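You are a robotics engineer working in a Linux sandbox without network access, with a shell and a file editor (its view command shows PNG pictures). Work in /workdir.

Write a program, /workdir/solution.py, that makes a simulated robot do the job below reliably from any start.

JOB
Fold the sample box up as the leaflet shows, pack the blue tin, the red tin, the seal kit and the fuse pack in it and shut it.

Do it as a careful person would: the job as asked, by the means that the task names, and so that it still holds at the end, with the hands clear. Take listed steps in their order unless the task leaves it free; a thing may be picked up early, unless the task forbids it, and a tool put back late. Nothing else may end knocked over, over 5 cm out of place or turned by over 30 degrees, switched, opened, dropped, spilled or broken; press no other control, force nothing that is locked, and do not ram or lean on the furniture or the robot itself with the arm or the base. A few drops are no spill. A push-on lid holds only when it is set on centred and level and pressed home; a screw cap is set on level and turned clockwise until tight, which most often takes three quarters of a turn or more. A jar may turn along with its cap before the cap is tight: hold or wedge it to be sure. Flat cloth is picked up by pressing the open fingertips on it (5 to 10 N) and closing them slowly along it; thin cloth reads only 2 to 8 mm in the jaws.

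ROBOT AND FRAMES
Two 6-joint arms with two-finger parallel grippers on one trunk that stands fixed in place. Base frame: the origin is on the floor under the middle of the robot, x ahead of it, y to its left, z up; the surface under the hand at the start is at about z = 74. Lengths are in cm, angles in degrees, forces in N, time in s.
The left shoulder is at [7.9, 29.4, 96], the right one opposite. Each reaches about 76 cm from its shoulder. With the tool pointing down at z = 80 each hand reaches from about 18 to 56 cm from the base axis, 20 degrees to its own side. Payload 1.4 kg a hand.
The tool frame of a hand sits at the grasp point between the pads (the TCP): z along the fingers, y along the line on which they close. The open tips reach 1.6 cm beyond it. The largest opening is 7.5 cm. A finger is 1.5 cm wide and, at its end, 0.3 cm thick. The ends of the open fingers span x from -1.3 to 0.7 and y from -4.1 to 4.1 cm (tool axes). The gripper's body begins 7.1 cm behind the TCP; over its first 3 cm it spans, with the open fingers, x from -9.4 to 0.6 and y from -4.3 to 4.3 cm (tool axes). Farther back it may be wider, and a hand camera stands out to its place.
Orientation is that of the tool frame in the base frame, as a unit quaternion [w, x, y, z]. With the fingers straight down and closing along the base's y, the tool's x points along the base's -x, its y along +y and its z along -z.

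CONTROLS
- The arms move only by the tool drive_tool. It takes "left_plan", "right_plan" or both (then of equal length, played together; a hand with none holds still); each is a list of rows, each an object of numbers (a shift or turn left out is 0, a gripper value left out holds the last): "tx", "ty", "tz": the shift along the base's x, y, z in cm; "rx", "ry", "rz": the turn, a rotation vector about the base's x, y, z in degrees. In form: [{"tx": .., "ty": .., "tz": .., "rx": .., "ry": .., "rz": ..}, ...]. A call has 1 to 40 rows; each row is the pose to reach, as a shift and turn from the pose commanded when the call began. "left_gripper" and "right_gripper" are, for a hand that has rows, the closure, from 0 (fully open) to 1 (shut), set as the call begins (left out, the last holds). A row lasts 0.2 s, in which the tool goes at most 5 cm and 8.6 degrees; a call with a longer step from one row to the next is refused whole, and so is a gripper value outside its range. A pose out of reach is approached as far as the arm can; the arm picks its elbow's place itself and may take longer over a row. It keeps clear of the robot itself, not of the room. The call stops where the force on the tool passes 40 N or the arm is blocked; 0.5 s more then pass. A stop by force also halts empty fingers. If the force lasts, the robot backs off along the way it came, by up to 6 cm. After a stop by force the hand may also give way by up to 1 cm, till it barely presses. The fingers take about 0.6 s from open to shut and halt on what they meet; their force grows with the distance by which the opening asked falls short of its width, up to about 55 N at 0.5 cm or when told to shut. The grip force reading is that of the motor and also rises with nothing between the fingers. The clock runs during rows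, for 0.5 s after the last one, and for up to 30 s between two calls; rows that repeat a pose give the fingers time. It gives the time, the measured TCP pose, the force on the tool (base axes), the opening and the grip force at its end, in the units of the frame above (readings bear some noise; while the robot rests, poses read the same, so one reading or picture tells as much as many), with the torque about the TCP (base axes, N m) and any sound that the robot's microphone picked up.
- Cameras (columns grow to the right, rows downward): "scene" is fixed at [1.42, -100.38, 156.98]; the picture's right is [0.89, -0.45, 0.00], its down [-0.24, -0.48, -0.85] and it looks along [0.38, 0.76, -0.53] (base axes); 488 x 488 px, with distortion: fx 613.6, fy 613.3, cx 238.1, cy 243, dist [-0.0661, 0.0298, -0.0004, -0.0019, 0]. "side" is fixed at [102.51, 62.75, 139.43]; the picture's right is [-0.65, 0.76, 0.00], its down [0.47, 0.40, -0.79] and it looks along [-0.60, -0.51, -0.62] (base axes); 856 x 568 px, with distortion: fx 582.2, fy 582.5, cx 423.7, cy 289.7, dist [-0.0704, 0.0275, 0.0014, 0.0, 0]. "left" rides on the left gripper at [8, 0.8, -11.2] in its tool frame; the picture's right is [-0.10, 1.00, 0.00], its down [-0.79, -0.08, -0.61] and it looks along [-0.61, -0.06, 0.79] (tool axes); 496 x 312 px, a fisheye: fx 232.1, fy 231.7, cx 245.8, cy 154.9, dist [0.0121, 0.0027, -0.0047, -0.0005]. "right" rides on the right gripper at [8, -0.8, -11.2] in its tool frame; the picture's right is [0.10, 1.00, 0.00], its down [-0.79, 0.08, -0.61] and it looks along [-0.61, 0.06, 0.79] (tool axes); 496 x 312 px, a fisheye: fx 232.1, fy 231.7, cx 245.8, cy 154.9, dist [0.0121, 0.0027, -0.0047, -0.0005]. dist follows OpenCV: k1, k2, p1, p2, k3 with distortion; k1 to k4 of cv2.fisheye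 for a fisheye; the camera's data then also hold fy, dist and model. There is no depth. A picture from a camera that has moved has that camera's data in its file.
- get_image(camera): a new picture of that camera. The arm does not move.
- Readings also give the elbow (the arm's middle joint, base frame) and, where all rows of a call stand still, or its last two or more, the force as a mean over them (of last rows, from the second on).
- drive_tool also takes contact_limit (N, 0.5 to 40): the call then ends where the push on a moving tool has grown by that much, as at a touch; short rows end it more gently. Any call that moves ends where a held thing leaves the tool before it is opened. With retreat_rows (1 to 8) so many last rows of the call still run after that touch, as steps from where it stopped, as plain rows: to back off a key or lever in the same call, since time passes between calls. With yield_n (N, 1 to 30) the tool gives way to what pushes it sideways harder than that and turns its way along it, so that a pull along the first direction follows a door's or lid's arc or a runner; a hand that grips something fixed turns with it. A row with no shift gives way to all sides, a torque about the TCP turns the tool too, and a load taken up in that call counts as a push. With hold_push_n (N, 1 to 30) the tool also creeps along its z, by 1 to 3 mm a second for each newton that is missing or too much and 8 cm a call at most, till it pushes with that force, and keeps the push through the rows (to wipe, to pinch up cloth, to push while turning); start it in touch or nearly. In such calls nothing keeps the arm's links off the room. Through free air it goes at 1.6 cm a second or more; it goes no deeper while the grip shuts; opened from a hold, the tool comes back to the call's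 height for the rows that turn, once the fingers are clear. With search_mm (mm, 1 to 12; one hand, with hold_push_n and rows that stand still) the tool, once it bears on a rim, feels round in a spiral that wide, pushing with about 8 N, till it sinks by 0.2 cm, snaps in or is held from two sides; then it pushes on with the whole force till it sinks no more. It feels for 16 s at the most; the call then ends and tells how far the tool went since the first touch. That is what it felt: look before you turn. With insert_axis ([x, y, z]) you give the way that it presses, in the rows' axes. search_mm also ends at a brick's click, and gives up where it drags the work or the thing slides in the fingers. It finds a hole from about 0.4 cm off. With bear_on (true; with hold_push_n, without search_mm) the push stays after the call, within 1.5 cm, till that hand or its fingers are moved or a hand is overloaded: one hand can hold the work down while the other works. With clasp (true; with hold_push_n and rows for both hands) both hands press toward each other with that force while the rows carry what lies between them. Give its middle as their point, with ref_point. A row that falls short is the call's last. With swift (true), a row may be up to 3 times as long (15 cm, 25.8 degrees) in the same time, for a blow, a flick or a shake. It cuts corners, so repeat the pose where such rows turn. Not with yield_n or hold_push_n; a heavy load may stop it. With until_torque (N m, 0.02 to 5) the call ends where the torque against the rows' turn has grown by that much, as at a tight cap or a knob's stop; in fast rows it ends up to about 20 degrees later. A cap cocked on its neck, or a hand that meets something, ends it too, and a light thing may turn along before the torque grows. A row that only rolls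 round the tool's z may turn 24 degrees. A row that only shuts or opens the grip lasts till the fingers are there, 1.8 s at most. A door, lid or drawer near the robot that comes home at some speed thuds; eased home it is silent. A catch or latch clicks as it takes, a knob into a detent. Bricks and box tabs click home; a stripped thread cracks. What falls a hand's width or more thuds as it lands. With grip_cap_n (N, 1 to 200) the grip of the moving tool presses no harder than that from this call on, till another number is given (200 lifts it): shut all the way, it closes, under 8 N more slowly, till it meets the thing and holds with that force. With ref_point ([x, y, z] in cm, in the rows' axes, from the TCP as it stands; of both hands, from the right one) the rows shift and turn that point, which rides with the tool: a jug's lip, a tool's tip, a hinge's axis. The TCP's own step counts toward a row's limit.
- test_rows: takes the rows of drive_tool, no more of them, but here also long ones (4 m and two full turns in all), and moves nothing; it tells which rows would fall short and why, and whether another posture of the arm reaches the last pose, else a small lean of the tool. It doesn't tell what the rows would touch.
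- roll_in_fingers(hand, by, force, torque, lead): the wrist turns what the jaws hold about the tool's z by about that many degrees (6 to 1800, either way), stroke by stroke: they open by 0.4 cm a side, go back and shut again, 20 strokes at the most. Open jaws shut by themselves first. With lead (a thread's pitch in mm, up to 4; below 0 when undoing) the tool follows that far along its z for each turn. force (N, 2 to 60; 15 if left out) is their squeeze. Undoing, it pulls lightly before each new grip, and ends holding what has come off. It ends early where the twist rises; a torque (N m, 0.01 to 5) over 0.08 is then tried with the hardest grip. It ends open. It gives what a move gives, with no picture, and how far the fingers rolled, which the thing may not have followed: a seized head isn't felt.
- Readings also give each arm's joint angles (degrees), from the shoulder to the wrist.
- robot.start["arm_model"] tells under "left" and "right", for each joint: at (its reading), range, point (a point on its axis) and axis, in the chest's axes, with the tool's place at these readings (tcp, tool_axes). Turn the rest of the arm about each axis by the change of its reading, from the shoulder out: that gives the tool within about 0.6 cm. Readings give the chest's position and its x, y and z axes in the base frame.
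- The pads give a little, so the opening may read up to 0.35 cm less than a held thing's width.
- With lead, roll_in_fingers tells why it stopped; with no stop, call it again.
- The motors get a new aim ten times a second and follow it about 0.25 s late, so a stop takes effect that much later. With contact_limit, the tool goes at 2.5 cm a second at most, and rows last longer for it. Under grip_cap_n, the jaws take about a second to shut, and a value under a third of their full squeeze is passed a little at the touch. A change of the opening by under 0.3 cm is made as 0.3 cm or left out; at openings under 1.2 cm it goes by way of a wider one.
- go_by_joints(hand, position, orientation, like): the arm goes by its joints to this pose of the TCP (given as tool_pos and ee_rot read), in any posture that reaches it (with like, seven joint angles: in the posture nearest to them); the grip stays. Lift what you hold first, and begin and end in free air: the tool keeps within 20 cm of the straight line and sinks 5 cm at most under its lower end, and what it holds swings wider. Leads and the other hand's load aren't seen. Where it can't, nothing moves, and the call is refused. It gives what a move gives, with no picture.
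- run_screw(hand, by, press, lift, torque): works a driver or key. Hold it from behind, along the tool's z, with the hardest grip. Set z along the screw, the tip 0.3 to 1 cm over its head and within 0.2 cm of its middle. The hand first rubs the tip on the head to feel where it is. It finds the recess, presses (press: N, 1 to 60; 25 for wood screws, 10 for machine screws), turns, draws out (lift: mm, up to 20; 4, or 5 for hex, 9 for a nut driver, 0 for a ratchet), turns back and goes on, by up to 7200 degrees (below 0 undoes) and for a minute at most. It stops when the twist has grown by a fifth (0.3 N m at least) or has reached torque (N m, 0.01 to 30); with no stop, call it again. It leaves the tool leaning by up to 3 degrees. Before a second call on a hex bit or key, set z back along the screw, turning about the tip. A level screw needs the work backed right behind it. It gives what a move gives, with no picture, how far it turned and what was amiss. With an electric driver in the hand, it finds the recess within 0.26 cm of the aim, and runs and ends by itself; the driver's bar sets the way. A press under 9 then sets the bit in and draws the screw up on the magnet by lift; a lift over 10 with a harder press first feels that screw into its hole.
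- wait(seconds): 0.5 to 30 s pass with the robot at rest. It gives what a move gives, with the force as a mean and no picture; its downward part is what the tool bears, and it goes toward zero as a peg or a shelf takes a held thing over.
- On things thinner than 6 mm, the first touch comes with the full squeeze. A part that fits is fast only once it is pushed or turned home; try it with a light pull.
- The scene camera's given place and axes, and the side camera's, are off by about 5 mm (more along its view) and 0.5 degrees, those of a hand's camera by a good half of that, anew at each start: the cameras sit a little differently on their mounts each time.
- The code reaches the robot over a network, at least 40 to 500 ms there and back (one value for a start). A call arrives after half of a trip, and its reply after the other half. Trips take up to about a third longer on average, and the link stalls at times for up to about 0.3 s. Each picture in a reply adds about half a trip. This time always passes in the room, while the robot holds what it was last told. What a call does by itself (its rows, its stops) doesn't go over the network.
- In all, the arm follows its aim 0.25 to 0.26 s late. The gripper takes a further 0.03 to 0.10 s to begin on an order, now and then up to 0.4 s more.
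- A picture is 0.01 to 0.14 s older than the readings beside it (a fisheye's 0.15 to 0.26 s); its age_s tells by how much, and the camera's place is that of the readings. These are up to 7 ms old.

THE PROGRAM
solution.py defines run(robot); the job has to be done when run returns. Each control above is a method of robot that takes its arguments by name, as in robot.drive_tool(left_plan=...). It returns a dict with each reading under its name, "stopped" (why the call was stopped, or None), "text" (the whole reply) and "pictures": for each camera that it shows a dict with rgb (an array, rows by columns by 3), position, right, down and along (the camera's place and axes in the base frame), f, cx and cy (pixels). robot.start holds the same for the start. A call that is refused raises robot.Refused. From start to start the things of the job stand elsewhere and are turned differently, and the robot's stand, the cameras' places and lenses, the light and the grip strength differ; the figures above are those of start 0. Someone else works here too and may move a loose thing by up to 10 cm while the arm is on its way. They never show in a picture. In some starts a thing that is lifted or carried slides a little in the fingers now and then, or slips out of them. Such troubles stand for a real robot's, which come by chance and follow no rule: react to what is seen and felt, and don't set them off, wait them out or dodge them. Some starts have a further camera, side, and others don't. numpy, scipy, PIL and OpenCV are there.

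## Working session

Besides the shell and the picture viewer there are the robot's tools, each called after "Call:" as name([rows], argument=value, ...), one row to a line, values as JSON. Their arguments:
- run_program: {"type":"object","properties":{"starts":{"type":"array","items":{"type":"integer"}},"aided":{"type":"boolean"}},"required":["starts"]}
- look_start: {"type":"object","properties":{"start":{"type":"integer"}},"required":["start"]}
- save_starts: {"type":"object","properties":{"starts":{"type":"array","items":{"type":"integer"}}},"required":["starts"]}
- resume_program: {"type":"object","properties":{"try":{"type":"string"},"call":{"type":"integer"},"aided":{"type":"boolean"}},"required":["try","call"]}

Start 0 reads:
t: 0.0
left_tool_pos: [34.0, 19.94, 95.15]
left_ee_rot: [0.0, 0.0, 1.0, -0.003]
left_ft_force: [0.2, 0.2, -0.1]
left_ft_torque: [0.03, 0.01, -0.02]
left_finger_gap: 7.5
left_finger_force: 0.1
left_joint angles: [17.1, 14.8, 0.0, 94.2, 70.8, 89.7, 17.0]
left_elbow: [14.38, 27.4, 121.5]
right_tool_pos: [31.9, -9.71, 95.15]
right_ee_rot: [0.0, -0.001, 1.0, 0.003]
right_ft_force: [-0.4, 0.2, -0.8]
right_ft_torque: [0.02, 0.0, -0.01]
right_finger_gap: 7.5
right_finger_force: 0.1
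right_joint angles: [33.7, 20.4, 0.0, 86.9, 72.5, 89.7, 33.6]
right_elbow: [15.28, -23.8, 120.68]
chest position: [-0.0, -0.01, 96.01]
chest axes: [[1.0, 0.0, 0.0], [0.0, 1.0, 0.0], [0.0, 0.0, 1.0]]
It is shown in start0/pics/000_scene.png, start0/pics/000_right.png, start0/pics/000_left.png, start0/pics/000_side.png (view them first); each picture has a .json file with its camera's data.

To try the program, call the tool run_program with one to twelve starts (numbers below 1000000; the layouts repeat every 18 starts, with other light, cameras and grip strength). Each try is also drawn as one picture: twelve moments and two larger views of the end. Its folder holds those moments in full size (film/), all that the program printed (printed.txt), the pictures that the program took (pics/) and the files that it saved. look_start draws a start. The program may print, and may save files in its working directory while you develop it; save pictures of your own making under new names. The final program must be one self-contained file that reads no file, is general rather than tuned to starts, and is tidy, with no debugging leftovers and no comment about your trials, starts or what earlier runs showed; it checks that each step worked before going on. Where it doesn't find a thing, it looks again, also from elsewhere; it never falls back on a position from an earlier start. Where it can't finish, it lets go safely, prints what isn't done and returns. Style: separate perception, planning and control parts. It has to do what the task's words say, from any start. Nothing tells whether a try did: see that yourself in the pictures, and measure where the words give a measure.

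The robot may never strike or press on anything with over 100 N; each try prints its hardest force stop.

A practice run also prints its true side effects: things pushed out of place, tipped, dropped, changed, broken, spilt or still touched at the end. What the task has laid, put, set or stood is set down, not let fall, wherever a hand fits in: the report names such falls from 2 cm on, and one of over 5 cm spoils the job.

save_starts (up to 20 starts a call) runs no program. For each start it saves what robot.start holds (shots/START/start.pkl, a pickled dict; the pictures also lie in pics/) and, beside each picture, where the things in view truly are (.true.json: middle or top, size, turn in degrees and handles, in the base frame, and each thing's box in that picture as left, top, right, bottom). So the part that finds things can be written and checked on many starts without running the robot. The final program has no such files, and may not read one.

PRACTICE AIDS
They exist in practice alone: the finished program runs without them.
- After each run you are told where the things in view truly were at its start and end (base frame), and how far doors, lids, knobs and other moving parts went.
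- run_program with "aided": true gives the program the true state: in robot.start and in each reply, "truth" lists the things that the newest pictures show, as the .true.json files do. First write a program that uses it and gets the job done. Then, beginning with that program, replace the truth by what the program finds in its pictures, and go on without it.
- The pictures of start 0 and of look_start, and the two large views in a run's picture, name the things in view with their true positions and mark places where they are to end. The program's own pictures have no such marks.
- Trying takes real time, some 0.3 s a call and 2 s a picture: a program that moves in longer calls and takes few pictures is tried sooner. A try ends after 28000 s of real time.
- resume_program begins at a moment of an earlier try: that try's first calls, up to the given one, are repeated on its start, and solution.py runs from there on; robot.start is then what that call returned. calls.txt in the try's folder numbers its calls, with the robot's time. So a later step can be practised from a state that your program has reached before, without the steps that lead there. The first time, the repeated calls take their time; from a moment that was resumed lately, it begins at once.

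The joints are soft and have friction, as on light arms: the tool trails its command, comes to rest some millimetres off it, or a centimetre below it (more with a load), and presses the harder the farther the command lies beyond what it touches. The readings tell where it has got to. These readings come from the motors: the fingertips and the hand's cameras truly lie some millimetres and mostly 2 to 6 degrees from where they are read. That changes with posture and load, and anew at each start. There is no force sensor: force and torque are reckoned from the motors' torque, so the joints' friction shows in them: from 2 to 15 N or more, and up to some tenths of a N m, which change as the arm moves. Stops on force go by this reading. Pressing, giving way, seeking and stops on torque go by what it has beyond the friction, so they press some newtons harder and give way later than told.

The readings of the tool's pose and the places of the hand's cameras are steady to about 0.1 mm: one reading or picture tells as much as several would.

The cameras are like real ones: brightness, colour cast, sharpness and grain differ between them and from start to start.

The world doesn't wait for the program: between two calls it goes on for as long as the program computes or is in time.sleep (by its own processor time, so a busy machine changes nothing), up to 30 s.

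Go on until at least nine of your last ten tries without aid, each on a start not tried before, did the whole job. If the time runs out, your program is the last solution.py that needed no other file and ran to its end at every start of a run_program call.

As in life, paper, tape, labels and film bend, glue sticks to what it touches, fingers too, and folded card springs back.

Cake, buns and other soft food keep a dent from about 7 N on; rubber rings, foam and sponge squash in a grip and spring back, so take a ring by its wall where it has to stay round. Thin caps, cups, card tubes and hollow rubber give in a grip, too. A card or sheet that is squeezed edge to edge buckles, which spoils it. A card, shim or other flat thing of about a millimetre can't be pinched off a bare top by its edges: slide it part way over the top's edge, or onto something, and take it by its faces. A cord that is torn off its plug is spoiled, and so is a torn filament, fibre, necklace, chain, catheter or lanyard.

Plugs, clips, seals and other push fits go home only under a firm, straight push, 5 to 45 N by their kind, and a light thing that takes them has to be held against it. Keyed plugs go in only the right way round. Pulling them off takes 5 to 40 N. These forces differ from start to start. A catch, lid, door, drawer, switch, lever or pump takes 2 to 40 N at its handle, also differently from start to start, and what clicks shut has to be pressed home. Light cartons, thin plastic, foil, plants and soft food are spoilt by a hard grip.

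```bash
cd /workdir; ls -laR . | head -50; cat start0/pics/*.json; nproc; python3 --version; pip list 2>/dev/null
```

```text
.:
total 16
drwxr-xr-x  4 agent agent 4096 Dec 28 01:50 .
drwxr-xr-x 22 root  root  4096 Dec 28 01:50 ..
drwxr-xr-x  2 agent agent 4096 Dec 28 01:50 pics
drwxr-xr-x  3 agent agent 4096 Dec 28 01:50 start0

./pics:
total 8
drwxr-xr-x 2 agent agent 4096 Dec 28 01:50 .
drwxr-xr-x 4 agent agent 4096 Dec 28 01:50 ..

./start0:
total 12
drwxr-xr-x 3 agent agent 4096 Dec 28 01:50 .
drwxr-xr-x 4 agent agent 4096 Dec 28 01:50 ..
drwxr-xr-x 2 agent agent 4096 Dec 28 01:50 pics

./start0/pics:
total 1532
drwxr-xr-x 2 agent agent   4096 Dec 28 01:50 .
drwxr-xr-x 3 agent agent   4096 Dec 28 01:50 ..
-rw-r--r-- 1 agent agent    273 Jan  1  1970 000_left.json
-rw-r--r-- 1 agent agent 250717 Jan  1  1970 000_left.png
-rw-r--r-- 1 agent agent    272 Jan  1  1970 000_right.json
-rw-r--r-- 1 agent agent 247311 Jan  1  1970 000_right.png
-rw-r--r-- 1 agent agent    275 Jan  1  1970 000_scene.json
-rw-r--r-- 1 agent agent 358413 Jan  1  1970 000_scene.png
-rw-r--r-- 1 agent agent    270 Jan  1  1970 000_side.json
-rw-r--r-- 1 agent agent 678308 Jan  1  1970 000_side.png
{"position": [26.01, 20.79, 106.29], "right": [0.0968, 0.9953, -0.0058], "down": [0.7858, -0.0729, 0.6141], "along": [0.6108, -0.064, -0.7892], "f": 232.1, "cx": 245.8, "cy": 154.9, "fy": 231.7, "dist": [0.0121, 0.0027, -0.0047, -0.0005], "model": "fisheye", "age_s": 0.24}{"position": [23.9, -10.54, 106.3], "right": [-0.1003, 0.9949, 0.0059], "down": [0.7857, 0.0755, 0.6141], "along": [0.6105, 0.0663, -0.7892], "f": 232.1, "cx": 245.8, "cy": 154.9, "fy": 231.7, "dist": [0.0121, 0.0027, -0.0047, -0.0005], "model": "fisheye", "age_s": 0.206}{"position": [1.42, -100.38, 156.98], "right": [0.8936, -0.4488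, 0.0], "down": [-0.24, -0.4778, -0.8451], "along": [0.3793, 0.7552, -0.5347], "f": 613.6, "cx": 238.1, "cy": 243.0, "fy": 613.3, "dist": [-0.0661, 0.0298, -0.0004, -0.0019, 0], "model": "radial", "age_s": 0.086}{"position": [102.51, 62.75, 139.43], "right": [-0.6499, 0.76, 0.0], "down": [0.4683, 0.4005, -0.7876], "along": [-0.5986, -0.5119, -0.6162], "f": 582.2, "cx": 423.7, "cy": 289.7, "fy": 582.5, "dist": [-0.0704, 0.0275, 0.0014, 0.0, 0], "model": "radial", "age_s": 0.045}2
Python 3.13.15
```

View /workdir/start0/pics/000_scene.png

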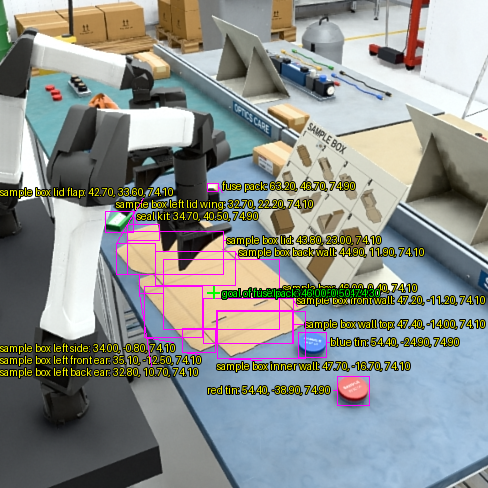

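View /workdir/start0/pics/000_side.png

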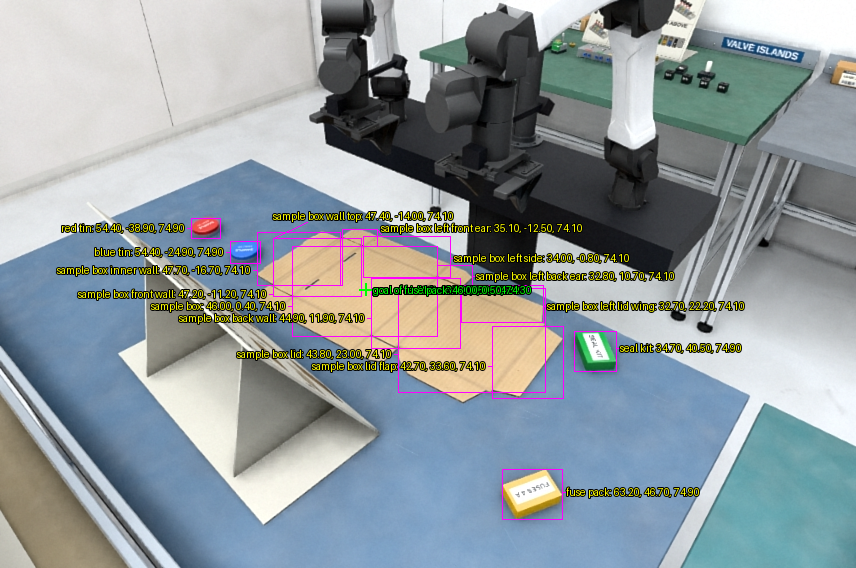

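View /workdir/start0/pics/000_left.png

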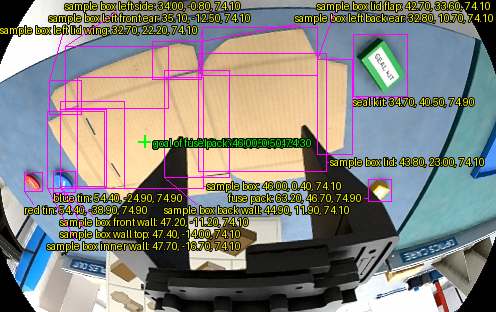

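View /workdir/start0/pics/000_right.png

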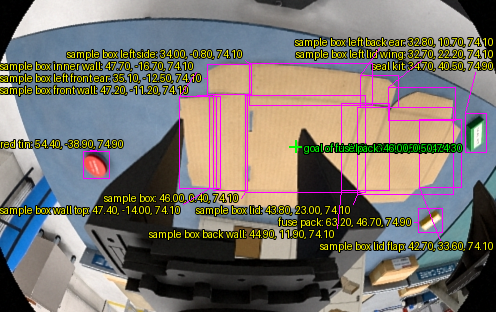

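Call:
save_starts(starts=[0,1,2,3,4,5,6,7,8,9,10,11,12,13,14,15,16,17])

```text
shots/0: start.pkl, pics/000_scene.true.json, pics/000_right.true.json, pics/000_left.true.json, pics/000_side.true.json
shots/1: start.pkl, pics/000_scene.true.json, pics/000_right.true.json, pics/000_left.true.json, pics/000_side.true.json
shots/2: start.pkl, pics/000_scene.true.json, pics/000_right.true.json, pics/000_left.true.json, pics/000_side.true.json
shots/3: start.pkl, pics/000_scene.true.json, pics/000_right.true.json, pics/000_left.true.json, pics/000_side.true.json
shots/4: start.pkl, pics/000_scene.true.json, pics/000_right.true.json, pics/000_left.true.json, pics/000_side.true.json
shots/5: start.pkl, pics/000_scene.true.json, pics/000_right.true.json, pics/000_left.true.json, pics/000_side.true.json
shots/6: start.pkl, pics/000_scene.true.json, pics/000_right.true.json, pics/000_left.true.json, pics/000_side.true.json
shots/7: start.pkl, pics/000_scene.true.json, pics/000_right.true.json, pics/000_left.true.json, pics/000_side.true.json
shots/8: start.pkl, pics/000_scene.true.json, pics/000_right.true.json, pics/000_left.true.json, pics/000_side.true.json
shots/9: start.pkl, pics/000_scene.true.json, pics/000_right.true.json, pics/000_left.true.json, pics/000_side.true.json
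shots/10: start.pkl, pics/000_scene.true.json, pics/000_right.true.json, pics/000_left.true.json, pics/000_side.true.json
shots/11: start.pkl, pics/000_scene.true.json, pics/000_right.true.json, pics/000_left.true.json, pics/000_side.true.json
shots/12: start.pkl, pics/000_scene.true.json, pics/000_right.true.json, pics/000_left.true.json, pics/000_side.true.json
shots/13: start.pkl, pics/000_scene.true.json, pics/000_right.true.json, pics/000_left.true.json, pics/000_side.true.json
shots/14: start.pkl, pics/000_scene.true.json, pics/000_right.true.json, pics/000_left.true.json, pics/000_side.true.json
shots/15: start.pkl, pics/000_scene.true.json, pics/000_right.true.json, pics/000_left.true.json, pics/000_side.true.json
shots/16: start.pkl, pics/000_scene.true.json, pics/000_right.true.json, pics/000_left.true.json, pics/000_side.true.json
shots/17: start.pkl, pics/000_scene.true.json, pics/000_right.true.json, pics/000_left.true.json, pics/000_side.true.json
```

```bash
cd /workdir; ls -R shots/0; for c in scene side left right; do echo $c; cat shots/0/pics/000_$c.true.json; echo; done; python3 -c "
import pickle
s=pickle.load(open('shots/0/start.pkl','rb'))
for k,v in s.items():
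    if k=='pictures':
        for c,p in v.items(): print(c,{a:(b if a!='rgb' else b.shape) for a,b in p.items()})
    else: print(k,':',v)
"; python3 -c "import cv2,scipy,numpy,PIL; print(cv2.__version__,scipy.__version__,numpy.__version__,PIL.__version__)"; python3 -c "import matplotlib"; free -g
```

```text
shots/0:
pics
start.pkl

shots/0/pics:
000_left.json
000_left.png
000_left.true.json
000_right.json
000_right.png
000_right.true.json
000_scene.json
000_scene.png
000_scene.true.json
000_side.json
000_side.png
000_side.true.json
scene
{"time_s": 0.0, "things": [{"name": "sample box", "centre": [46.0, 0.4, 74.1], "size": [19.3, 18.3, 0.3], "yaw": 6.0, "tilt": 0, "foot_top_z": [74.0, 74.3], "box": [163, 259, 279, 329]}, {"name": "blue tin", "centre": [54.4, -24.9, 74.9], "size": [5.5, 5.5, 1.8], "yaw": -44.0, "tilt": 0, "foot_top_z": [74.0, 75.8], "box": [298, 332, 326, 357]}, {"name": "sample box inside", "top": [46.0, 0.5, 74.3], "size": [16.6, 14.6], "yaw": 6.0}, {"name": "red tin", "centre": [54.4, -38.9, 74.9], "size": [5.5, 5.5, 1.8], "yaw": 2.0, "tilt": 0, "foot_top_z": [74.0, 75.8], "box": [337, 376, 369, 405]}, {"name": "seal kit", "centre": [34.7, 40.5, 74.9], "size": [7.0, 4.6, 1.8], "yaw": 44.0, "tilt": 0, "foot_top_z": [74.0, 75.8], "box": [105, 211, 133, 232]}, {"name": "fuse pack", "centre": [63.2, 46.7, 74.9], "size": [6.2, 4.0, 1.8], "yaw": -28.0, "tilt": 0, "foot_top_z": [74.0, 75.8], "box": [207, 183, 218, 191]}, {"name": "sample box left front ear", "centre": [35.1, -12.5, 74.1], "handles": [[36.3, -14.7, 74.1]], "moves": "turns", "axis": [-1.0, -0.1, 0.0], "pivot": [34.8, -9.6, 74.1], "now": -0.0, "shut_open": [90.0, 0.0], "box": [182, 328, 215, 352]}, {"name": "sample box left lid wing", "centre": [32.7, 22.2, 74.1], "handles": [[31.2, 23.2, 74.1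]], "moves": "turns", "axis": [-0.1, 1.0, 0.0], "pivot": [34.6, 22.1, 74.1], "now": 0.0, "shut_open": [90.0, 0.0], "box": [116, 243, 155, 274]}, {"name": "sample box left side", "centre": [34.0, -0.8, 74.1], "moves": "turns", "axis": [-0.1, 1.0, 0.0], "pivot": [36.4, -0.6, 74.1], "now": 0.0, "shut_open": [90.0, 0.0], "box": [144, 286, 202, 337]}, {"name": "sample box left back ear", "centre": [32.8, 10.7, 74.1], "handles": [[33.6, 12.9, 74.1]], "moves": "turns", "axis": [1.0, 0.1, 0.0], "pivot": [33.0, 8.0, 74.1], "now": 0.0, "shut_open": [90.0, 0.0], "box": [139, 274, 163, 293]}, {"name": "sample box lid", "centre": [43.8, 23.0, 74.1], "moves": "turns", "axis": [1.0, 0.1, 0.0], "pivot": [44.6, 14.4, 74.1], "now": 0.0, "shut_open": [90.0, 0.0], "box": [127, 231, 223, 274]}, {"name": "sample box back wall", "centre": [44.9, 11.9, 74.1], "moves": "turns", "axis": [1.0, 0.1, 0.0], "pivot": [45.1, 9.5, 74.1], "now": -0.0, "shut_open": [90.0, 0.0], "box": [155, 251, 235, 285]}, {"name": "sample box front wall", "centre": [47.2, -11.2, 74.1], "moves": "turns", "axis": [-1.0, -0.1, 0.0], "pivot": [46.9, -8.7, 74.1], "now": -0.0, "shut_open": [90.0, 0.0], "box": [203, 298, 293, 343]}, {"name": "sample box wall top", "centre": [47.4, -14.0, 74.1], "moves": "turns", "axis": [-1.0, -0.1, 0.0], "pivot": [47.4, -13.6, 74.1], "now": -0.0, "shut_open": [90.0, 0.0], "box": [216, 310, 292, 343]}, {"name": "sample box lid flap", "centre": [42.7, 33.6, 74.1], "handles": [[42.6, 34.9, 74.1]], "moves": "turns", "axis": [1.0, 0.1, 0.0], "pivot": [42.9, 31.6, 74.1], "now": 0.0, "shut_open": [90.0, 0.0], "box": [127, 224, 159, 240]}, {"name": "sample box inner wall", "centre": [47.7, -16.7, 74.1], "handles": [[47.9, -18.3, 74.1]], "moves": "turns", "axis": [-1.0, -0.1, 0.0], "pivot": [47.5, -14.3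, 74.1], "now": 0.0, "shut_open": [90.0, 0.0], "box": [217, 311, 305, 358]}]}
side
{"time_s": 0.0, "things": [{"name": "sample box", "centre": [46.0, 0.4, 74.1], "size": [19.3, 18.3, 0.3], "yaw": 6.0, "tilt": 0, "foot_top_z": [74.0, 74.3], "box": [292, 246, 437, 336]}, {"name": "blue tin", "centre": [54.4, -24.9, 74.9], "size": [5.5, 5.5, 1.8], "yaw": -44.0, "tilt": 0, "foot_top_z": [74.0, 75.8], "box": [230, 241, 260, 263]}, {"name": "sample box inside", "top": [46.0, 0.5, 74.3], "size": [16.6, 14.6], "yaw": 6.0}, {"name": "red tin", "centre": [54.4, -38.9, 74.9], "size": [5.5, 5.5, 1.8], "yaw": 2.0, "tilt": 0, "foot_top_z": [74.0, 75.8], "box": [191, 218, 220, 238]}, {"name": "seal kit", "centre": [34.7, 40.5, 74.9], "size": [7.0, 4.6, 1.8], "yaw": 44.0, "tilt": 0, "foot_top_z": [74.0, 75.8], "box": [574, 331, 616, 371]}, {"name": "fuse pack", "centre": [63.2, 46.7, 74.9], "size": [6.2, 4.0, 1.8], "yaw": -28.0, "tilt": 0, "foot_top_z": [74.0, 75.8], "box": [502, 469, 562, 519]}, {"name": "sample box left front ear", "centre": [35.1, -12.5, 74.1], "handles": [[36.3, -14.7, 74.1]], "moves": "turns", "axis": [-1.0, -0.1, 0.0], "pivot": [34.8, -9.6, 74.1], "now": -0.0, "shut_open": [90.0, 0.0], "box": [342, 229, 377, 246]}, {"name": "sample box left lid wing", "centre": [32.7, 22.2, 74.1], "handles": [[31.2, 23.2, 74.1]], "moves": "turns", "axis": [-0.1, 1.0, 0.0], "pivot": [34.6, 22.1, 74.1], "now": 0.0, "shut_open": [90.0, 0.0], "box": [461, 285, 543, 322]}, {"name": "sample box left side", "centre": [34.0, -0.8, 74.1], "moves": "turns", "axis": [-0.1, 1.0, 0.0], "pivot": [36.4, -0.6, 74.1], "now": 0.0, "shut_open": [90.0, 0.0], "box": [363, 236, 450, 277]}, {"name": "sample box left back ear", "centre": [32.8, 10.7, 74.1], "handles": [[33.6, 12.9, 74.1]], "moves": "turns",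 "axis": [1.0, 0.1, 0.0], "pivot": [33.0, 8.0, 74.1], "now": 0.0, "shut_open": [90.0, 0.0], "box": [437, 265, 472, 287]}, {"name": "sample box lid", "centre": [43.8, 23.0, 74.1], "moves": "turns", "axis": [1.0, 0.1, 0.0], "pivot": [44.6, 14.4, 74.1], "now": 0.0, "shut_open": [90.0, 0.0], "box": [398, 288, 545, 392]}, {"name": "sample box back wall", "centre": [44.9, 11.9, 74.1], "moves": "turns", "axis": [1.0, 0.1, 0.0], "pivot": [45.1, 9.5, 74.1], "now": -0.0, "shut_open": [90.0, 0.0], "box": [371, 278, 460, 348]}, {"name": "sample box front wall", "centre": [47.2, -11.2, 74.1], "moves": "turns", "axis": [-1.0, -0.1, 0.0], "pivot": [46.9, -8.7, 74.1], "now": -0.0, "shut_open": [90.0, 0.0], "box": [273, 238, 361, 296]}, {"name": "sample box wall top", "centre": [47.4, -14.0, 74.1], "moves": "turns", "axis": [-1.0, -0.1, 0.0], "pivot": [47.4, -13.6, 74.1], "now": -0.0, "shut_open": [90.0, 0.0], "box": [273, 238, 342, 285]}, {"name": "sample box lid flap", "centre": [42.7, 33.6, 74.1], "handles": [[42.6, 34.9, 74.1]], "moves": "turns", "axis": [1.0, 0.1, 0.0], "pivot": [42.9, 31.6, 74.1], "now": 0.0, "shut_open": [90.0, 0.0], "box": [492, 326, 563, 398]}, {"name": "sample box inner wall", "centre": [47.7, -16.7, 74.1], "handles": [[47.9, -18.3, 74.1]], "moves": "turns", "axis": [-1.0, -0.1, 0.0], "pivot": [47.5, -14.3, 74.1], "now": 0.0, "shut_open": [90.0, 0.0], "box": [257, 232, 340, 285]}]}
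left
{"time_s": 0.0, "things": [{"name": "sample box", "centre": [46.0, 0.4, 74.1], "size": [19.3, 18.3, 0.3], "yaw": 6.0, "tilt": 0, "foot_top_z": [74.0, 74.3], "box": [77, 77, 203, 188]}, {"name": "blue tin", "centre": [54.4, -24.9, 74.9], "size": [5.5, 5.5, 1.8], "yaw": -44.0, "tilt": 0, "foot_top_z": [74.0, 75.8], "box": [53, 171, 75, 192]}, {"name": "sample box inside", "top": [46.0, 0.5, 74.3], "size": [16.6, 14.6], "yaw": 6.0}, {"name": "red tin", "centre": [54.4, -38.9, 74.9], "size": [5.5, 5.5, 1.8], "yaw": 2.0, "tilt": 0, "foot_top_z": [74.0, 75.8], "box": [24, 172, 42, 191]}, {"name": "seal kit", "centre": [34.7, 40.5, 74.9], "size": [7.0, 4.6, 1.8], "yaw": 44.0, "tilt": 0, "foot_top_z": [74.0, 75.8], "box": [353, 34, 407, 96]}, {"name": "fuse pack", "centre": [63.2, 46.7, 74.9], "size": [6.2, 4.0, 1.8], "yaw": -28.0, "tilt": 0, "foot_top_z": [74.0, 75.8], "box": [368, 179, 391, 201]}, {"name": "sample box left front ear", "centre": [35.1, -12.5, 74.1], "handles": [[36.3, -14.7, 74.1]], "moves": "turns", "axis": [-1.0, -0.1, 0.0], "pivot": [34.8, -9.6, 74.1], "now": -0.0, "shut_open": [90.0, 0.0], "box": [49, 80, 81, 114]}, {"name": "sample box left lid wing", "centre": [32.7, 22.2, 74.1], "handles": [[31.2, 23.2, 74.1]], "moves": "turns", "axis": [-0.1, 1.0, 0.0], "pivot": [34.6, 22.1, 74.1], "now": 0.0, "shut_open": [90.0, 0.0], "box": [202, 27, 317, 75]}, {"name": "sample box left side", "centre": [34.0, -0.8, 74.1], "moves": "turns", "axis": [-0.1, 1.0, 0.0], "pivot": [36.4, -0.6, 74.1], "now": 0.0, "shut_open": [90.0, 0.0], "box": [65, 46, 168, 108]}, {"name": "sample box left back ear", "centre": [32.8, 10.7, 74.1], "handles": [[33.6, 12.9, 74.1]], "moves": "turns", "axis": [1.0, 0.1, 0.0], "pivot": [33.0, 8.0, 74.1], "now": 0.0, "shut_open": [90.0, 0.0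], "box": [152, 41, 201, 79]}, {"name": "sample box lid", "centre": [43.8, 23.0, 74.1], "moves": "turns", "axis": [1.0, 0.1, 0.0], "pivot": [44.6, 14.4, 74.1], "now": 0.0, "shut_open": [90.0, 0.0], "box": [198, 53, 326, 171]}, {"name": "sample box back wall", "centre": [44.9, 11.9, 74.1], "moves": "turns", "axis": [1.0, 0.1, 0.0], "pivot": [45.1, 9.5, 74.1], "now": -0.0, "shut_open": [90.0, 0.0], "box": [164, 70, 229, 177]}, {"name": "sample box front wall", "centre": [47.2, -11.2, 74.1], "moves": "turns", "axis": [-1.0, -0.1, 0.0], "pivot": [46.9, -8.7, 74.1], "now": -0.0, "shut_open": [90.0, 0.0], "box": [60, 101, 124, 188]}, {"name": "sample box wall top", "centre": [47.4, -14.0, 74.1], "moves": "turns", "axis": [-1.0, -0.1, 0.0], "pivot": [47.4, -13.6, 74.1], "now": -0.0, "shut_open": [90.0, 0.0], "box": [60, 109, 106, 186]}, {"name": "sample box lid flap", "centre": [42.7, 33.6, 74.1], "handles": [[42.6, 34.9, 74.1]], "moves": "turns", "axis": [1.0, 0.1, 0.0], "pivot": [42.9, 31.6, 74.1], "now": 0.0, "shut_open": [90.0, 0.0], "box": [317, 59, 352, 154]}, {"name": "sample box inner wall", "centre": [47.7, -16.7, 74.1], "handles": [[47.9, -18.3, 74.1]], "moves": "turns", "axis": [-1.0, -0.1, 0.0], "pivot": [47.5, -14.3, 74.1], "now": 0.0, "shut_open": [90.0, 0.0], "box": [47, 111, 104, 188]}]}
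right
{"time_s": 0.0, "things": [{"name": "sample box", "centre": [46.0, 0.4, 74.1], "size": [19.3, 18.3, 0.3], "yaw": 6.0, "tilt": 0, "foot_top_z": [74.0, 74.3], "box": [245, 95, 365, 192]}, {"name": "blue tin", "centre": [54.4, -24.9, 74.9], "size": [5.5, 5.5, 1.8], "yaw": -44.0, "tilt": 0, "foot_top_z": [74.0, 75.8]}, {"name": "sample box inside", "top": [46.0, 0.5, 74.3], "size": [16.6, 14.6], "yaw": 6.0}, {"name": "red tin", "centre": [54.4, -38.9, 74.9], "size": [5.5, 5.5, 1.8], "yaw": 2.0, "tilt": 0, "foot_top_z": [74.0, 75.8], "box": [83, 151, 109, 178]}, {"name": "seal kit", "centre": [34.7, 40.5, 74.9], "size": [7.0, 4.6, 1.8], "yaw": 44.0, "tilt": 0, "foot_top_z": [74.0, 75.8], "box": [465, 113, 486, 152]}, {"name": "fuse pack", "centre": [63.2, 46.7, 74.9], "size": [6.2, 4.0, 1.8], "yaw": -28.0, "tilt": 0, "foot_top_z": [74.0, 75.8], "box": [418, 208, 442, 232]}, {"name": "sample box left front ear", "centre": [35.1, -12.5, 74.1], "handles": [[36.3, -14.7, 74.1]], "moves": "turns", "axis": [-1.0, -0.1, 0.0], "pivot": [34.8, -9.6, 74.1], "now": -0.0, "shut_open": [90.0, 0.0], "box": [207, 64, 251, 94]}, {"name": "sample box left lid wing", "centre": [32.7, 22.2, 74.1], "handles": [[31.2, 23.2, 74.1]], "moves": "turns", "axis": [-0.1, 1.0, 0.0], "pivot": [34.6, 22.1, 74.1], "now": 0.0, "shut_open": [90.0, 0.0], "box": [388, 87, 455, 120]}, {"name": "sample box left side", "centre": [34.0, -0.8, 74.1], "moves": "turns", "axis": [-0.1, 1.0, 0.0], "pivot": [36.4, -0.6, 74.1], "now": 0.0, "shut_open": [90.0, 0.0], "box": [249, 63, 372, 105]}, {"name": "sample box left back ear", "centre": [32.8, 10.7, 74.1], "handles": [[33.6, 12.9, 74.1]], "moves": "turns", "axis": [1.0, 0.1, 0.0], "pivot": [33.0, 8.0, 74.1], "now": 0.0, "shut_open": [90.0, 0.0], "box": [360, 75,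 398, 107]}, {"name": "sample box lid", "centre": [43.8, 23.0, 74.1], "moves": "turns", "axis": [1.0, 0.1, 0.0], "pivot": [44.6, 14.4, 74.1], "now": 0.0, "shut_open": [90.0, 0.0], "box": [357, 107, 453, 194]}, {"name": "sample box back wall", "centre": [44.9, 11.9, 74.1], "moves": "turns", "axis": [1.0, 0.1, 0.0], "pivot": [45.1, 9.5, 74.1], "now": -0.0, "shut_open": [90.0, 0.0], "box": [341, 103, 389, 190]}, {"name": "sample box front wall", "centre": [47.2, -11.2, 74.1], "moves": "turns", "axis": [-1.0, -0.1, 0.0], "pivot": [46.9, -8.7, 74.1], "now": -0.0, "shut_open": [90.0, 0.0], "box": [213, 94, 247, 190]}, {"name": "sample box wall top", "centre": [47.4, -14.0, 74.1], "moves": "turns", "axis": [-1.0, -0.1, 0.0], "pivot": [47.4, -13.6, 74.1], "now": -0.0, "shut_open": [90.0, 0.0], "box": [209, 96, 220, 188]}, {"name": "sample box lid flap", "centre": [42.7, 33.6, 74.1], "handles": [[42.6, 34.9, 74.1]], "moves": "turns", "axis": [1.0, 0.1, 0.0], "pivot": [42.9, 31.6, 74.1], "now": 0.0, "shut_open": [90.0, 0.0], "box": [419, 119, 461, 187]}, {"name": "sample box inner wall", "centre": [47.7, -16.7, 74.1], "handles": [[47.9, -18.3, 74.1]], "moves": "turns", "axis": [-1.0, -0.1, 0.0], "pivot": [47.5, -14.3, 74.1], "now": 0.0, "shut_open": [90.0, 0.0], "box": [179, 96, 216, 188]}]}
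stopped : None
text : t: 0.0
left_tool_pos: [34.0, 19.94, 95.15]
left_ee_rot: [0.0, 0.0, 1.0, -0.003]
left_ft_force: [0.2, 0.2, -0.1]
left_ft_torque: [0.03, 0.01, -0.02]
left_finger_gap: 7.5
left_finger_force: 0.1
left_joint angles: [17.1, 14.8, 0.0, 94.2, 70.8, 89.7, 17.0]
left_elbow: [14.38, 27.4, 121.5]
right_tool_pos: [31.9, -9.71, 95.15]
right_ee_rot: [0.0, -0.001, 1.0, 0.003]
right_ft_force: [-0.4, 0.2, -0.8]
right_ft_torque: [0.02, 0.0, -0.01]
right_finger_gap: 7.5
right_finger_force: 0.1
right_joint angles: [33.7, 20.4, 0.0, 86.9, 72.5, 89.7, 33.6]
right_elbow: [15.28, -23.8, 120.68]
chest position: [-0.0, -0.01, 96.01]
chest axes: [[1.0, 0.0, 0.0], [0.0, 1.0, 0.0], [0.0, 0.0, 1.0]]
t : 0.0
left_tool_pos : [34.0, 19.94, 95.15]
left_ee_rot : [0.0, 0.0, 1.0, -0.003]
left_ft_force : [0.2, 0.2, -0.1]
left_ft_torque : [0.03, 0.01, -0.02]
left_finger_gap : 7.5
left_finger_force : 0.1
left_joint angles : [17.1, 14.8, 0.0, 94.2, 70.8, 89.7, 17.0]
left_elbow : [14.38, 27.4, 121.5]
right_tool_pos : [31.9, -9.71, 95.15]
right_ee_rot : [0.0, -0.001, 1.0, 0.003]
right_ft_force : [-0.4, 0.2, -0.8]
right_ft_torque : [0.02, 0.0, -0.01]
right_finger_gap : 7.5
right_finger_force : 0.1
right_joint angles : [33.7, 20.4, 0.0, 86.9, 72.5, 89.7, 33.6]
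right_elbow : [15.28, -23.8, 120.68]
chest position : [-0.0, -0.01, 96.01]
chest axes : [[1.0, 0.0, 0.0], [0.0, 1.0, 0.0], [0.0, 0.0, 1.0]]
scene {'position': array([   1.42, -100.38,  156.98]), 'right': array([ 0.8936, -0.4488,  0.    ]), 'down': array([-0.24  , -0.4778, -0.8451]), 'along': array([ 0.3793,  0.7552, -0.5347]), 'f': 613.6, 'cx': 238.1, 'cy': 243.0, 'fy': 613.3, 'dist': array([-0.0661,  0.0298, -0.0004, -0.0019,  0.    ]), 'model': 'radial', 'age_s': 0.086, 'rgb': (488, 488, 3)}
right {'position': array([ 23.9 , -10.54, 106.3 ]), 'right': array([-0.1003,  0.9949,  0.0059]), 'down': array([0.7857, 0.0755, 0.6141]), 'along': array([ 0.6105,  0.0663, -0.7892]), 'f': 232.1, 'cx': 245.8, 'cy': 154.9, 'fy': 231.7, 'dist': array([ 0.0121,  0.0027, -0.0047, -0.0005]), 'model': 'fisheye', 'age_s': 0.206, 'rgb': (312, 496, 3)}
left {'position': array([ 26.01,  20.79, 106.29]), 'right': array([ 0.0968,  0.9953, -0.0058]), 'down': array([ 0.7858, -0.0729,  0.6141]), 'along': array([ 0.6108, -0.064 , -0.7892]), 'f': 232.1, 'cx': 245.8, 'cy': 154.9, 'fy': 231.7, 'dist': array([ 0.0121,  0.0027, -0.0047, -0.0005]), 'model': 'fisheye', 'age_s': 0.24, 'rgb': (312, 496, 3)}
side {'position': array([102.51,  62.75, 139.43]), 'right': array([-0.6499,  0.76  ,  0.    ]), 'down': array([ 0.4683,  0.4005, -0.7876]), 'along': array([-0.5986, -0.5119, -0.6162]), 'f': 582.2, 'cx': 423.7, 'cy': 289.7, 'fy': 582.5, 'dist': array([-0.0704,  0.0275,  0.0014,  0.    ,  0.    ]), 'model': 'radial', 'age_s': 0.045, 'rgb': (568, 856, 3)}
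arm_model : {'left': {'at': [17.07, 14.83, 0.0, 94.25, 70.79, 89.65, 17.04], 'range': [[-148.0, 173.0], [-88.0, 118.0], [0.0, 0.0], [2.0, 175.0], [-88.0, 88.0], [2.0, 178.0], [-118.0, 118.0]], 'point': [[6.0, 30.0, -4.09], [7.91, 29.41, 0.0], [7.91, 29.41, 0.0], [14.37, 27.43, 25.52], [38.38, 20.05, 23.18], [42.17, 18.89, 15.79], [38.4, 20.03, 12.25]], 'axis': [[0.0, 0.0, -1.0], [0.2936, 0.9559, 0.0], [0.0, 0.0, 0.0], [0.2936, 0.9559, 0.0], [0.2936, 0.9559, 0.0], [0.9559, -0.2936, 0.0023], [-0.0004, 0.0065, 1.0]], 'slides': [False, False, False, False, False, False, False], 'tcp': [34.0, 19.94, -0.85], 'tool_axes': [[-1.0, 0.0006, -0.0004], [0.0006, 1.0, -0.0065], [0.0004, -0.0065, -1.0]]}, 'right': {'at': [33.7, 20.41, 0.0, 86.9, 72.48, 89.74, 33.59], 'range': [[-148.0, 173.0], [-88.0, 118.0], [0.0, 0.0], [2.0, 175.0], [-88.0, 88.0], [2.0, 178.0], [-118.0, 118.0]], 'point': [[6.0, -30.0, -4.09], [7.66, -28.89, 0.0], [7.66, -28.89, 0.0], [15.32, -23.78, 24.74], [36.27, -9.81, 23.18], [39.58, -7.61, 15.8], [36.29, -9.78, 12.25]], 'axis': [[0.0, 0.0, 1.0], [-0.5549, 0.8319, 0.0], [0.0, 0.0, 0.0], [-0.5549, 0.8319, 0.0], [-0.5549, 0.8319, 0.0], [-0.8319, -0.5549, -0.0036], [0.0005, 0.0058, -1.0]], 'slides': [False, False, False, False, False, False, False], 'tcp': [31.9, -9.71, -0.85], 'tool_axes': [[-1.0, -0.002, -0.0005], [-0.002, 1.0, 0.0058], [0.0005, 0.0058, -1.0]]}}
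4.12.0 1.16.1 2.3.5 12.3.0
               total        used        free      shared  buff/cache   available
Mem:               3           0           3           0           0           3
Swap:              0           0           0Traceback (most recent call last):
  File "<string>", line 1, in <module>
    import matplotlib
ModuleNotFoundError: No module named 'matplotlib'
```

```bash
cd /workdir; mkdir -p dev view; cat > dev/ov.py <<'E'
import pickle,json,numpy as np,cv2
from PIL import Image
for i in range(18):
    s=pickle.load(open(f'shots/{i}/start.pkl','rb'))
    th={}
    for c in ['scene','side','left','right']:
        try:
            for t in json.load(open(f'shots/{i}/pics/000_{c}.true.json'))['things']: th[t['name']]=t
        except Exception as e: print('no',c)
    print(i,list(s['pictures']),s['left_tool_pos'],s['right_tool_pos'],s['chest position'], s['pictures']['scene']['position'],s['pictures']['scene']['rgb'].shape, s['pictures']['side']['position'] if 'side' in s['pictures'] else None)
    for n,t in th.items():
        if 'size' in t: print('    ',n,t.get('centre',t.get('top')),t['size'],t['yaw'])
    print('    ',[n[11:] for n,t in th.items() if 'moves' in t])
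E
python3 dev/ov.py
python3 -c "
from PIL import Image
im=Image.open('shots/0/pics/000_scene.png').crop((270,110,420,300)).resize((900,1140),Image.LANCZOS); im.save('view/a.png')"
```

```text
0 ['scene', 'right', 'left', 'side'] [34.0, 19.94, 95.15] [31.9, -9.71, 95.15] [-0.0, -0.01, 96.01] [   1.42 -100.38  156.98] (488, 488, 3) [102.51  62.75 139.43]
     sample box [46.0, 0.4, 74.1] [19.3, 18.3, 0.3] 6.0
     blue tin [54.4, -24.9, 74.9] [5.5, 5.5, 1.8] -44.0
     sample box inside [46.0, 0.5, 74.3] [16.6, 14.6] 6.0
     red tin [54.4, -38.9, 74.9] [5.5, 5.5, 1.8] 2.0
     seal kit [34.7, 40.5, 74.9] [7.0, 4.6, 1.8] 44.0
     fuse pack [63.2, 46.7, 74.9] [6.2, 4.0, 1.8] -28.0
     ['left front ear', 'left lid wing', 'left side', 'left back ear', 'lid', 'back wall', 'front wall', 'wall top', 'lid flap', 'inner wall']
1 ['scene', 'right', 'left', 'side'] [27.03, 3.35, 95.16] [31.47, -28.7, 98.09] [-0.01, 0.0, 96.0] [ 90.13  12.93 160.19] (488, 488, 3) [  8.02  64.61 145.47]
     sample box [33.1, -12.1, 74.1] [19.3, 18.3, 0.3] 4.0
     blue tin [40.4, -39.5, 74.9] [5.5, 5.5, 1.8] -31.0
     sample box inside [33.1, -11.9, 74.3] [16.6, 14.6] 4.0
     red tin [28.9, -43.5, 74.9] [5.5, 5.5, 1.8] 62.0
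     seal kit [54.9, 21.3, 74.9] [7.0, 4.6, 1.8] 115.0
     fuse pack [35.4, 30.8, 74.9] [6.2, 4.0, 1.8] -142.0
     ['back wall', 'lid', 'left back ear', 'left lid wing', 'inner wall', 'wall top', 'front wall', 'left front ear', 'right lid wing', 'right back ear']
2 ['scene', 'right', 'left', 'side'] [35.5, 48.28, 95.09] [35.33, -17.58, 95.15] [0.02, -0.0, 95.98] [ 76.76  65.37 155.95] (488, 488, 3) [-21.84  71.03 179.  ]
     sample box [44.0, -8.6, 74.1] [19.3, 18.3, 0.3] -5.0
     blue tin [42.9, -35.8, 74.9] [5.5, 5.5, 1.8] 127.0
     sample box inside [44.0, -8.4, 74.3] [16.6, 14.6] -5.0
     red tin [52.6, -48.8, 74.9] [5.5, 5.5, 1.8] -90.0
     seal kit [70.3, 23.3, 74.9] [7.0, 4.6, 1.8] 12.0
     fuse pack [45.9, 37.9, 74.9] [6.2, 4.0, 1.8] 54.0
     ['left front ear', 'front wall', 'wall top', 'inner wall', 'left side', 'right front ear', 'left back ear', 'right side', 'back wall', 'lid flap']
3 ['scene', 'right', 'left', 'side'] [23.08, 50.1, 97.48] [31.98, -9.25, 95.12] [0.01, -0.01, 96.01] [ 55.27  92.37 141.38] (488, 488, 3) [ 13.85  -0.96 185.75]
     sample box [31.2, 0.7, 74.1] [19.3, 18.3, 0.3] -9.0
     blue tin [50.9, -26.6, 74.9] [5.5, 5.5, 1.8] -81.0
     sample box inside [31.2, 0.9, 74.3] [16.6, 14.6] -9.0
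     red tin [24.0, -24.6, 74.9] [5.5, 5.5, 1.8] -21.0
     seal kit [45.6, 41.1, 74.9] [7.0, 4.6, 1.8] 118.0
     fuse pack [32.9, 53.1, 74.9] [6.2, 4.0, 1.8] 42.0
     ['front wall', 'wall top', 'inner wall', 'right front ear', 'right side', 'left front ear', 'left side', 'back wall', 'lid flap', 'right back ear']
4 ['scene', 'right', 'left', 'side'] [29.61, 15.7, 102.4] [29.39, -15.77, 101.05] [0.0, 0.01, 96.01] [  5.74  75.17 136.23] (488, 488, 3) [ -15.06 -102.67  153.08]
     sample box [40.9, 2.1, 74.1] [19.3, 18.3, 0.3] 169.0
     blue tin [56.0, -26.7, 74.9] [5.5, 5.5, 1.8] 159.0
     sample box inside [40.8, 2.0, 74.3] [16.6, 14.6] 169.0
     red tin [28.3, -38.5, 74.9] [5.5, 5.5, 1.8] 125.0
     seal kit [50.0, 26.9, 74.9] [7.0, 4.6, 1.8] 166.0
     fuse pack [29.4, 35.8, 74.9] [6.2, 4.0, 1.8] 44.0
     ['right lid wing', 'lid', 'right front ear', 'right back ear', 'back wall', 'right side', 'lid flap', 'front wall', 'wall top', 'inner wall']
5 ['scene', 'right', 'left', 'side'] [22.87, 50.39, 98.75] [36.52, -46.79, 95.0] [0.01, -0.0, 96.01] [113.13  -1.91 151.49] (488, 488, 3) [-10.65 137.5  192.88]
     sample box [45.0, 7.1, 74.1] [19.3, 18.3, 0.3] -4.0
     blue tin [54.8, -21.1, 74.9] [5.5, 5.5, 1.8] 52.0
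     sample box inside [45.1, 7.2, 74.3] [16.6, 14.6] -4.0
     red tin [27.6, -34.6, 74.9] [5.5, 5.5, 1.8] -11.0
     seal kit [62.6, 45.1, 74.9] [7.0, 4.6, 1.8] -60.0
     fuse pack [38.7, 50.0, 74.9] [6.2, 4.0, 1.8] 84.0
     ['left lid wing', 'lid flap', 'lid', 'left back ear', 'inner wall', 'wall top']
6 ['scene', 'right', 'left', 'side'] [31.9, 9.62, 95.17] [36.33, -25.21, 95.18] [0.01, -0.01, 95.98] [131.85  15.51 178.87] (488, 488, 3) [ 24.64 -79.3  141.83]
     sample box [39.1, -6.4, 74.1] [19.3, 18.3, 0.3] 10.0
     blue tin [49.8, -34.0, 74.9] [5.5, 5.5, 1.8] -15.0
     sample box inside [39.0, -6.2, 74.3] [16.6, 14.6] 10.0
     red tin [41.3, -41.3, 74.9] [5.5, 5.5, 1.8] -170.0
     seal kit [56.4, 25.5, 74.9] [7.0, 4.6, 1.8] 14.0
     fuse pack [43.1, 35.6, 74.9] [6.2, 4.0, 1.8] 116.0
     ['inner wall', 'back wall', 'lid', 'wall top', 'left lid wing', 'front wall', 'left back ear', 'left front ear', 'right lid wing', 'lid flap']
7 ['scene', 'right', 'left', 'side'] [34.21, 19.58, 95.17] [31.06, -12.37, 98.09] [0.02, 0.0, 95.99] [113.86  18.1  153.84] (488, 488, 3) [ 27.34 -63.14 153.83]
     sample box [45.2, 0.2, 74.1] [19.3, 18.3, 0.3] 32.0
     blue tin [62.4, -24.5, 74.9] [5.5, 5.5, 1.8] 136.0
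     sample box inside [45.1, 0.4, 74.3] [16.6, 14.6] 32.0
     red tin [34.6, -23.5, 74.9] [5.5, 5.5, 1.8] 161.0
     seal kit [59.5, 39.1, 74.9] [7.0, 4.6, 1.8] -148.0
     fuse pack [45.8, 37.1, 74.9] [6.2, 4.0, 1.8] 11.0
     ['lid', 'right lid wing', 'back wall', 'lid flap', 'left lid wing', 'left side', 'left front ear', 'right back ear', 'left back ear', 'front wall']
8 ['scene', 'right', 'left', 'side'] [35.93, 47.57, 95.0] [33.08, -21.7, 95.12] [0.01, -0.01, 95.99] [  0.93 -72.04 142.92] (488, 488, 3) [104.23  33.8  142.93]
     sample box [36.0, -8.8, 74.1] [19.3, 18.3, 0.3] -2.0
     blue tin [41.6, -39.4, 74.9] [5.5, 5.5, 1.8] -21.0
     sample box inside [36.0, -8.6, 74.3] [16.6, 14.6] -2.0
     red tin [25.1, -39.5, 74.9] [5.5, 5.5, 1.8] -125.0
     seal kit [55.2, 25.8, 74.9] [7.0, 4.6, 1.8] -145.0
     fuse pack [23.4, 33.8, 74.9] [6.2, 4.0, 1.8] 161.0
     ['wall top', 'front wall', 'inner wall', 'left front ear', 'right front ear', 'left side', 'right side', 'lid flap', 'back wall', 'left back ear']
9 ['scene', 'right', 'left', 'side'] [30.66, 24.44, 95.07] [26.53, -6.45, 97.59] [0.01, 0.0, 96.0] [104.81 -21.44 145.27] (488, 488, 3) [ -8.78 108.27 165.  ]
     sample box [32.8, 6.7, 74.1] [19.3, 18.3, 0.3] -6.0
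     blue tin [58.6, -17.6, 74.9] [5.5, 5.5, 1.8] 67.0
     sample box inside [32.8, 6.9, 74.3] [16.6, 14.6] -6.0
     red tin [27.9, -31.3, 74.9] [5.5, 5.5, 1.8] -172.0
     seal kit [48.5, 44.2, 74.9] [7.0, 4.6, 1.8] -37.0
     fuse pack [27.2, 48.5, 74.9] [6.2, 4.0, 1.8] -38.0
     ['back wall', 'lid', 'left lid wing', 'left back ear', 'wall top', 'front wall', 'inner wall', 'left front ear', 'right lid wing', 'lid flap']
10 ['scene', 'right', 'left', 'side'] [31.55, 23.8, 95.07] [32.35, -8.01, 95.13] [0.01, -0.01, 96.0] [ 89.92 -31.21 157.7 ] (488, 488, 3) [ 10.87  19.11 187.7 ]
     sample box [41.3, 8.3, 74.1] [19.3, 18.3, 0.3] -13.0
     blue tin [40.2, -35.4, 74.9] [5.5, 5.5, 1.8] -154.0
     sample box inside [41.3, 8.4, 74.3] [16.6, 14.6] -13.0
     red tin [51.4, -22.0, 74.9] [5.5, 5.5, 1.8] 151.0
     seal kit [36.4, 56.6, 74.9] [7.0, 4.6, 1.8] 165.0
     fuse pack [27.3, 46.9, 74.9] [6.2, 4.0, 1.8] -54.0
     ['left back ear', 'inner wall', 'wall top', 'front wall', 'left front ear', 'left lid wing', 'left side', 'back wall', 'lid', 'right front ear']
11 ['scene', 'right', 'left', 'side'] [25.62, 9.71, 101.88] [28.93, -16.62, 102.51] [0.02, -0.01, 96.0] [ 24.96  69.39 153.73] (488, 488, 3) [106.16  15.86 160.84]
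     sample box [47.6, -4.5, 74.1] [19.3, 18.3, 0.3] 13.0
     blue tin [52.3, -41.9, 74.9] [5.5, 5.5, 1.8] 119.0
     sample box inside [47.6, -4.4, 74.3] [16.6, 14.6] 13.0
     red tin [41.2, -42.6, 74.9] [5.5, 5.5, 1.8] -177.0
     seal kit [54.2, 40.7, 74.9] [7.0, 4.6, 1.8] -106.0
     fuse pack [39.3, 37.9, 74.9] [6.2, 4.0, 1.8] -106.0
     ['left lid wing', 'left back ear', 'left front ear', 'left side', 'lid', 'back wall', 'front wall', 'wall top', 'lid flap', 'inner wall']
12 ['scene', 'right', 'left', 'side'] [35.35, 48.4, 95.01] [34.3, -19.85, 95.16] [0.0, -0.02, 96.01] [ -2.92  33.62 174.32] (488, 488, 3) [ 97.47  36.92 171.34]
     sample box [45.6, -13.4, 74.1] [19.3, 18.3, 0.3] 23.0
     blue tin [73.0, -28.5, 74.9] [5.5, 5.5, 1.8] 109.0
     sample box inside [45.5, -13.3, 74.3] [16.6, 14.6] 23.0
     red tin [39.8, -39.3, 74.9] [5.5, 5.5, 1.8] -60.0
     seal kit [51.8, 20.1, 74.9] [7.0, 4.6, 1.8] -116.0
     fuse pack [53.0, 39.2, 74.9] [6.2, 4.0, 1.8] 139.0
     ['left side', 'left front ear', 'left back ear', 'front wall', 'wall top', 'back wall', 'inner wall', 'left lid wing', 'right side', 'right front ear']
13 ['scene', 'right', 'left', 'side'] [26.15, 7.73, 98.72] [35.59, -17.16, 95.15] [0.01, 0.0, 96.0] [ 99.8  -49.13 143.07] (488, 488, 3) [-57.5  161.34 210.26]
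     sample box [35.5, -8.9, 74.1] [19.3, 18.3, 0.3] 19.0
     blue tin [61.9, -35.6, 74.9] [5.5, 5.5, 1.8] 8.0
     sample box inside [35.5, -8.7, 74.3] [16.6, 14.6] 19.0
     red tin [31.3, -37.2, 74.9] [5.5, 5.5, 1.8] -173.0
     seal kit [32.2, 37.8, 74.9] [7.0, 4.6, 1.8] -4.0
     fuse pack [43.1, 34.1, 74.9] [6.2, 4.0, 1.8] 106.0
     ['front wall', 'wall top', 'inner wall', 'left front ear', 'left side', 'lid', 'back wall', 'right front ear', 'left lid wing', 'right side']
14 ['scene', 'right', 'left', 'side'] [37.85, 44.3, 94.99] [35.59, -35.07, 95.13] [-0.0, 0.01, 96.0] [114.97 -11.37 144.67] (488, 488, 3) [ 12.52  -0.31 186.69]
     sample box [33.7, -14.0, 74.1] [19.3, 18.3, 0.3] 28.0
     blue tin [31.3, -45.6, 74.9] [5.5, 5.5, 1.8] 106.0
     sample box inside [33.6, -13.8, 74.3] [16.6, 14.6] 28.0
     red tin [51.8, -43.9, 74.9] [5.5, 5.5, 1.8] -51.0
     seal kit [47.9, 15.3, 74.9] [7.0, 4.6, 1.8] 115.0
     fuse pack [52.2, 35.6, 74.9] [6.2, 4.0, 1.8] -70.0
     ['inner wall', 'left front ear', 'wall top', 'front wall', 'left side', 'right front ear', 'right side', 'left back ear', 'back wall', 'right lid wing']
15 ['scene', 'right', 'left', 'side'] [27.78, 18.54, 101.07] [32.17, -9.07, 95.21] [-0.0, 0.01, 95.97] [ 94.2  -15.98 161.87] (488, 488, 3) [ 20.74  74.17 161.73]
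     sample box [42.4, 0.7, 74.1] [19.3, 18.3, 0.3] -5.0
     blue tin [68.7, -15.9, 74.9] [5.5, 5.5, 1.8] 107.0
     sample box inside [42.4, 0.8, 74.3] [16.6, 14.6] -5.0
     red tin [44.1, -25.5, 74.9] [5.5, 5.5, 1.8] -96.0
     seal kit [46.2, 52.8, 74.9] [7.0, 4.6, 1.8] -21.0
     fuse pack [30.4, 45.5, 74.9] [6.2, 4.0, 1.8] -162.0
     ['left front ear', 'front wall', 'wall top', 'left side', 'inner wall', 'left back ear', 'left lid wing', 'right front ear', 'right side', 'back wall']
16 ['scene', 'right', 'left', 'side'] [27.42, 1.52, 95.33] [30.97, -24.47, 101.34] [-0.01, -0.01, 96.0] [  2.71 -87.21 143.37] (488, 488, 3) [-55.42  81.47 209.64]
     sample box [41.0, -14.6, 74.1] [19.3, 18.3, 0.3] 1.0
     blue tin [43.6, -42.5, 74.9] [5.5, 5.5, 1.8] 35.0
     sample box inside [41.0, -14.4, 74.3] [16.6, 14.6] 1.0
     red tin [46.3, -52.4, 74.9] [5.5, 5.5, 1.8] -19.0
     seal kit [61.9, 33.5, 74.9] [7.0, 4.6, 1.8] -126.0
     fuse pack [29.4, 23.5, 74.9] [6.2, 4.0, 1.8] 168.0
     ['left lid wing', 'left back ear', 'lid', 'back wall', 'left front ear', 'left side', 'lid flap', 'front wall', 'wall top', 'inner wall']
17 ['scene', 'right', 'left', 'side'] [31.53, 23.77, 101.3] [32.61, -7.34, 95.17] [0.01, -0.0, 95.99] [ 14.31  98.96 185.2 ] (488, 488, 3) [ 88.77  47.86 160.17]
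     sample box [37.8, 4.7, 74.1] [19.3, 18.3, 0.3] -17.0
     blue tin [31.9, -29.3, 74.9] [5.5, 5.5, 1.8] -54.0
     sample box inside [37.9, 4.8, 74.3] [16.6, 14.6] -17.0
     red tin [45.4, -19.9, 74.9] [5.5, 5.5, 1.8] -76.0
     seal kit [47.6, 48.2, 74.9] [7.0, 4.6, 1.8] -134.0
     fuse pack [31.6, 47.6, 74.9] [6.2, 4.0, 1.8] -176.0
     ['wall top', 'front wall', 'inner wall', 'left front ear', 'right front ear', 'left side', 'left back ear', 'left lid wing', 'right side', 'back wall']
```

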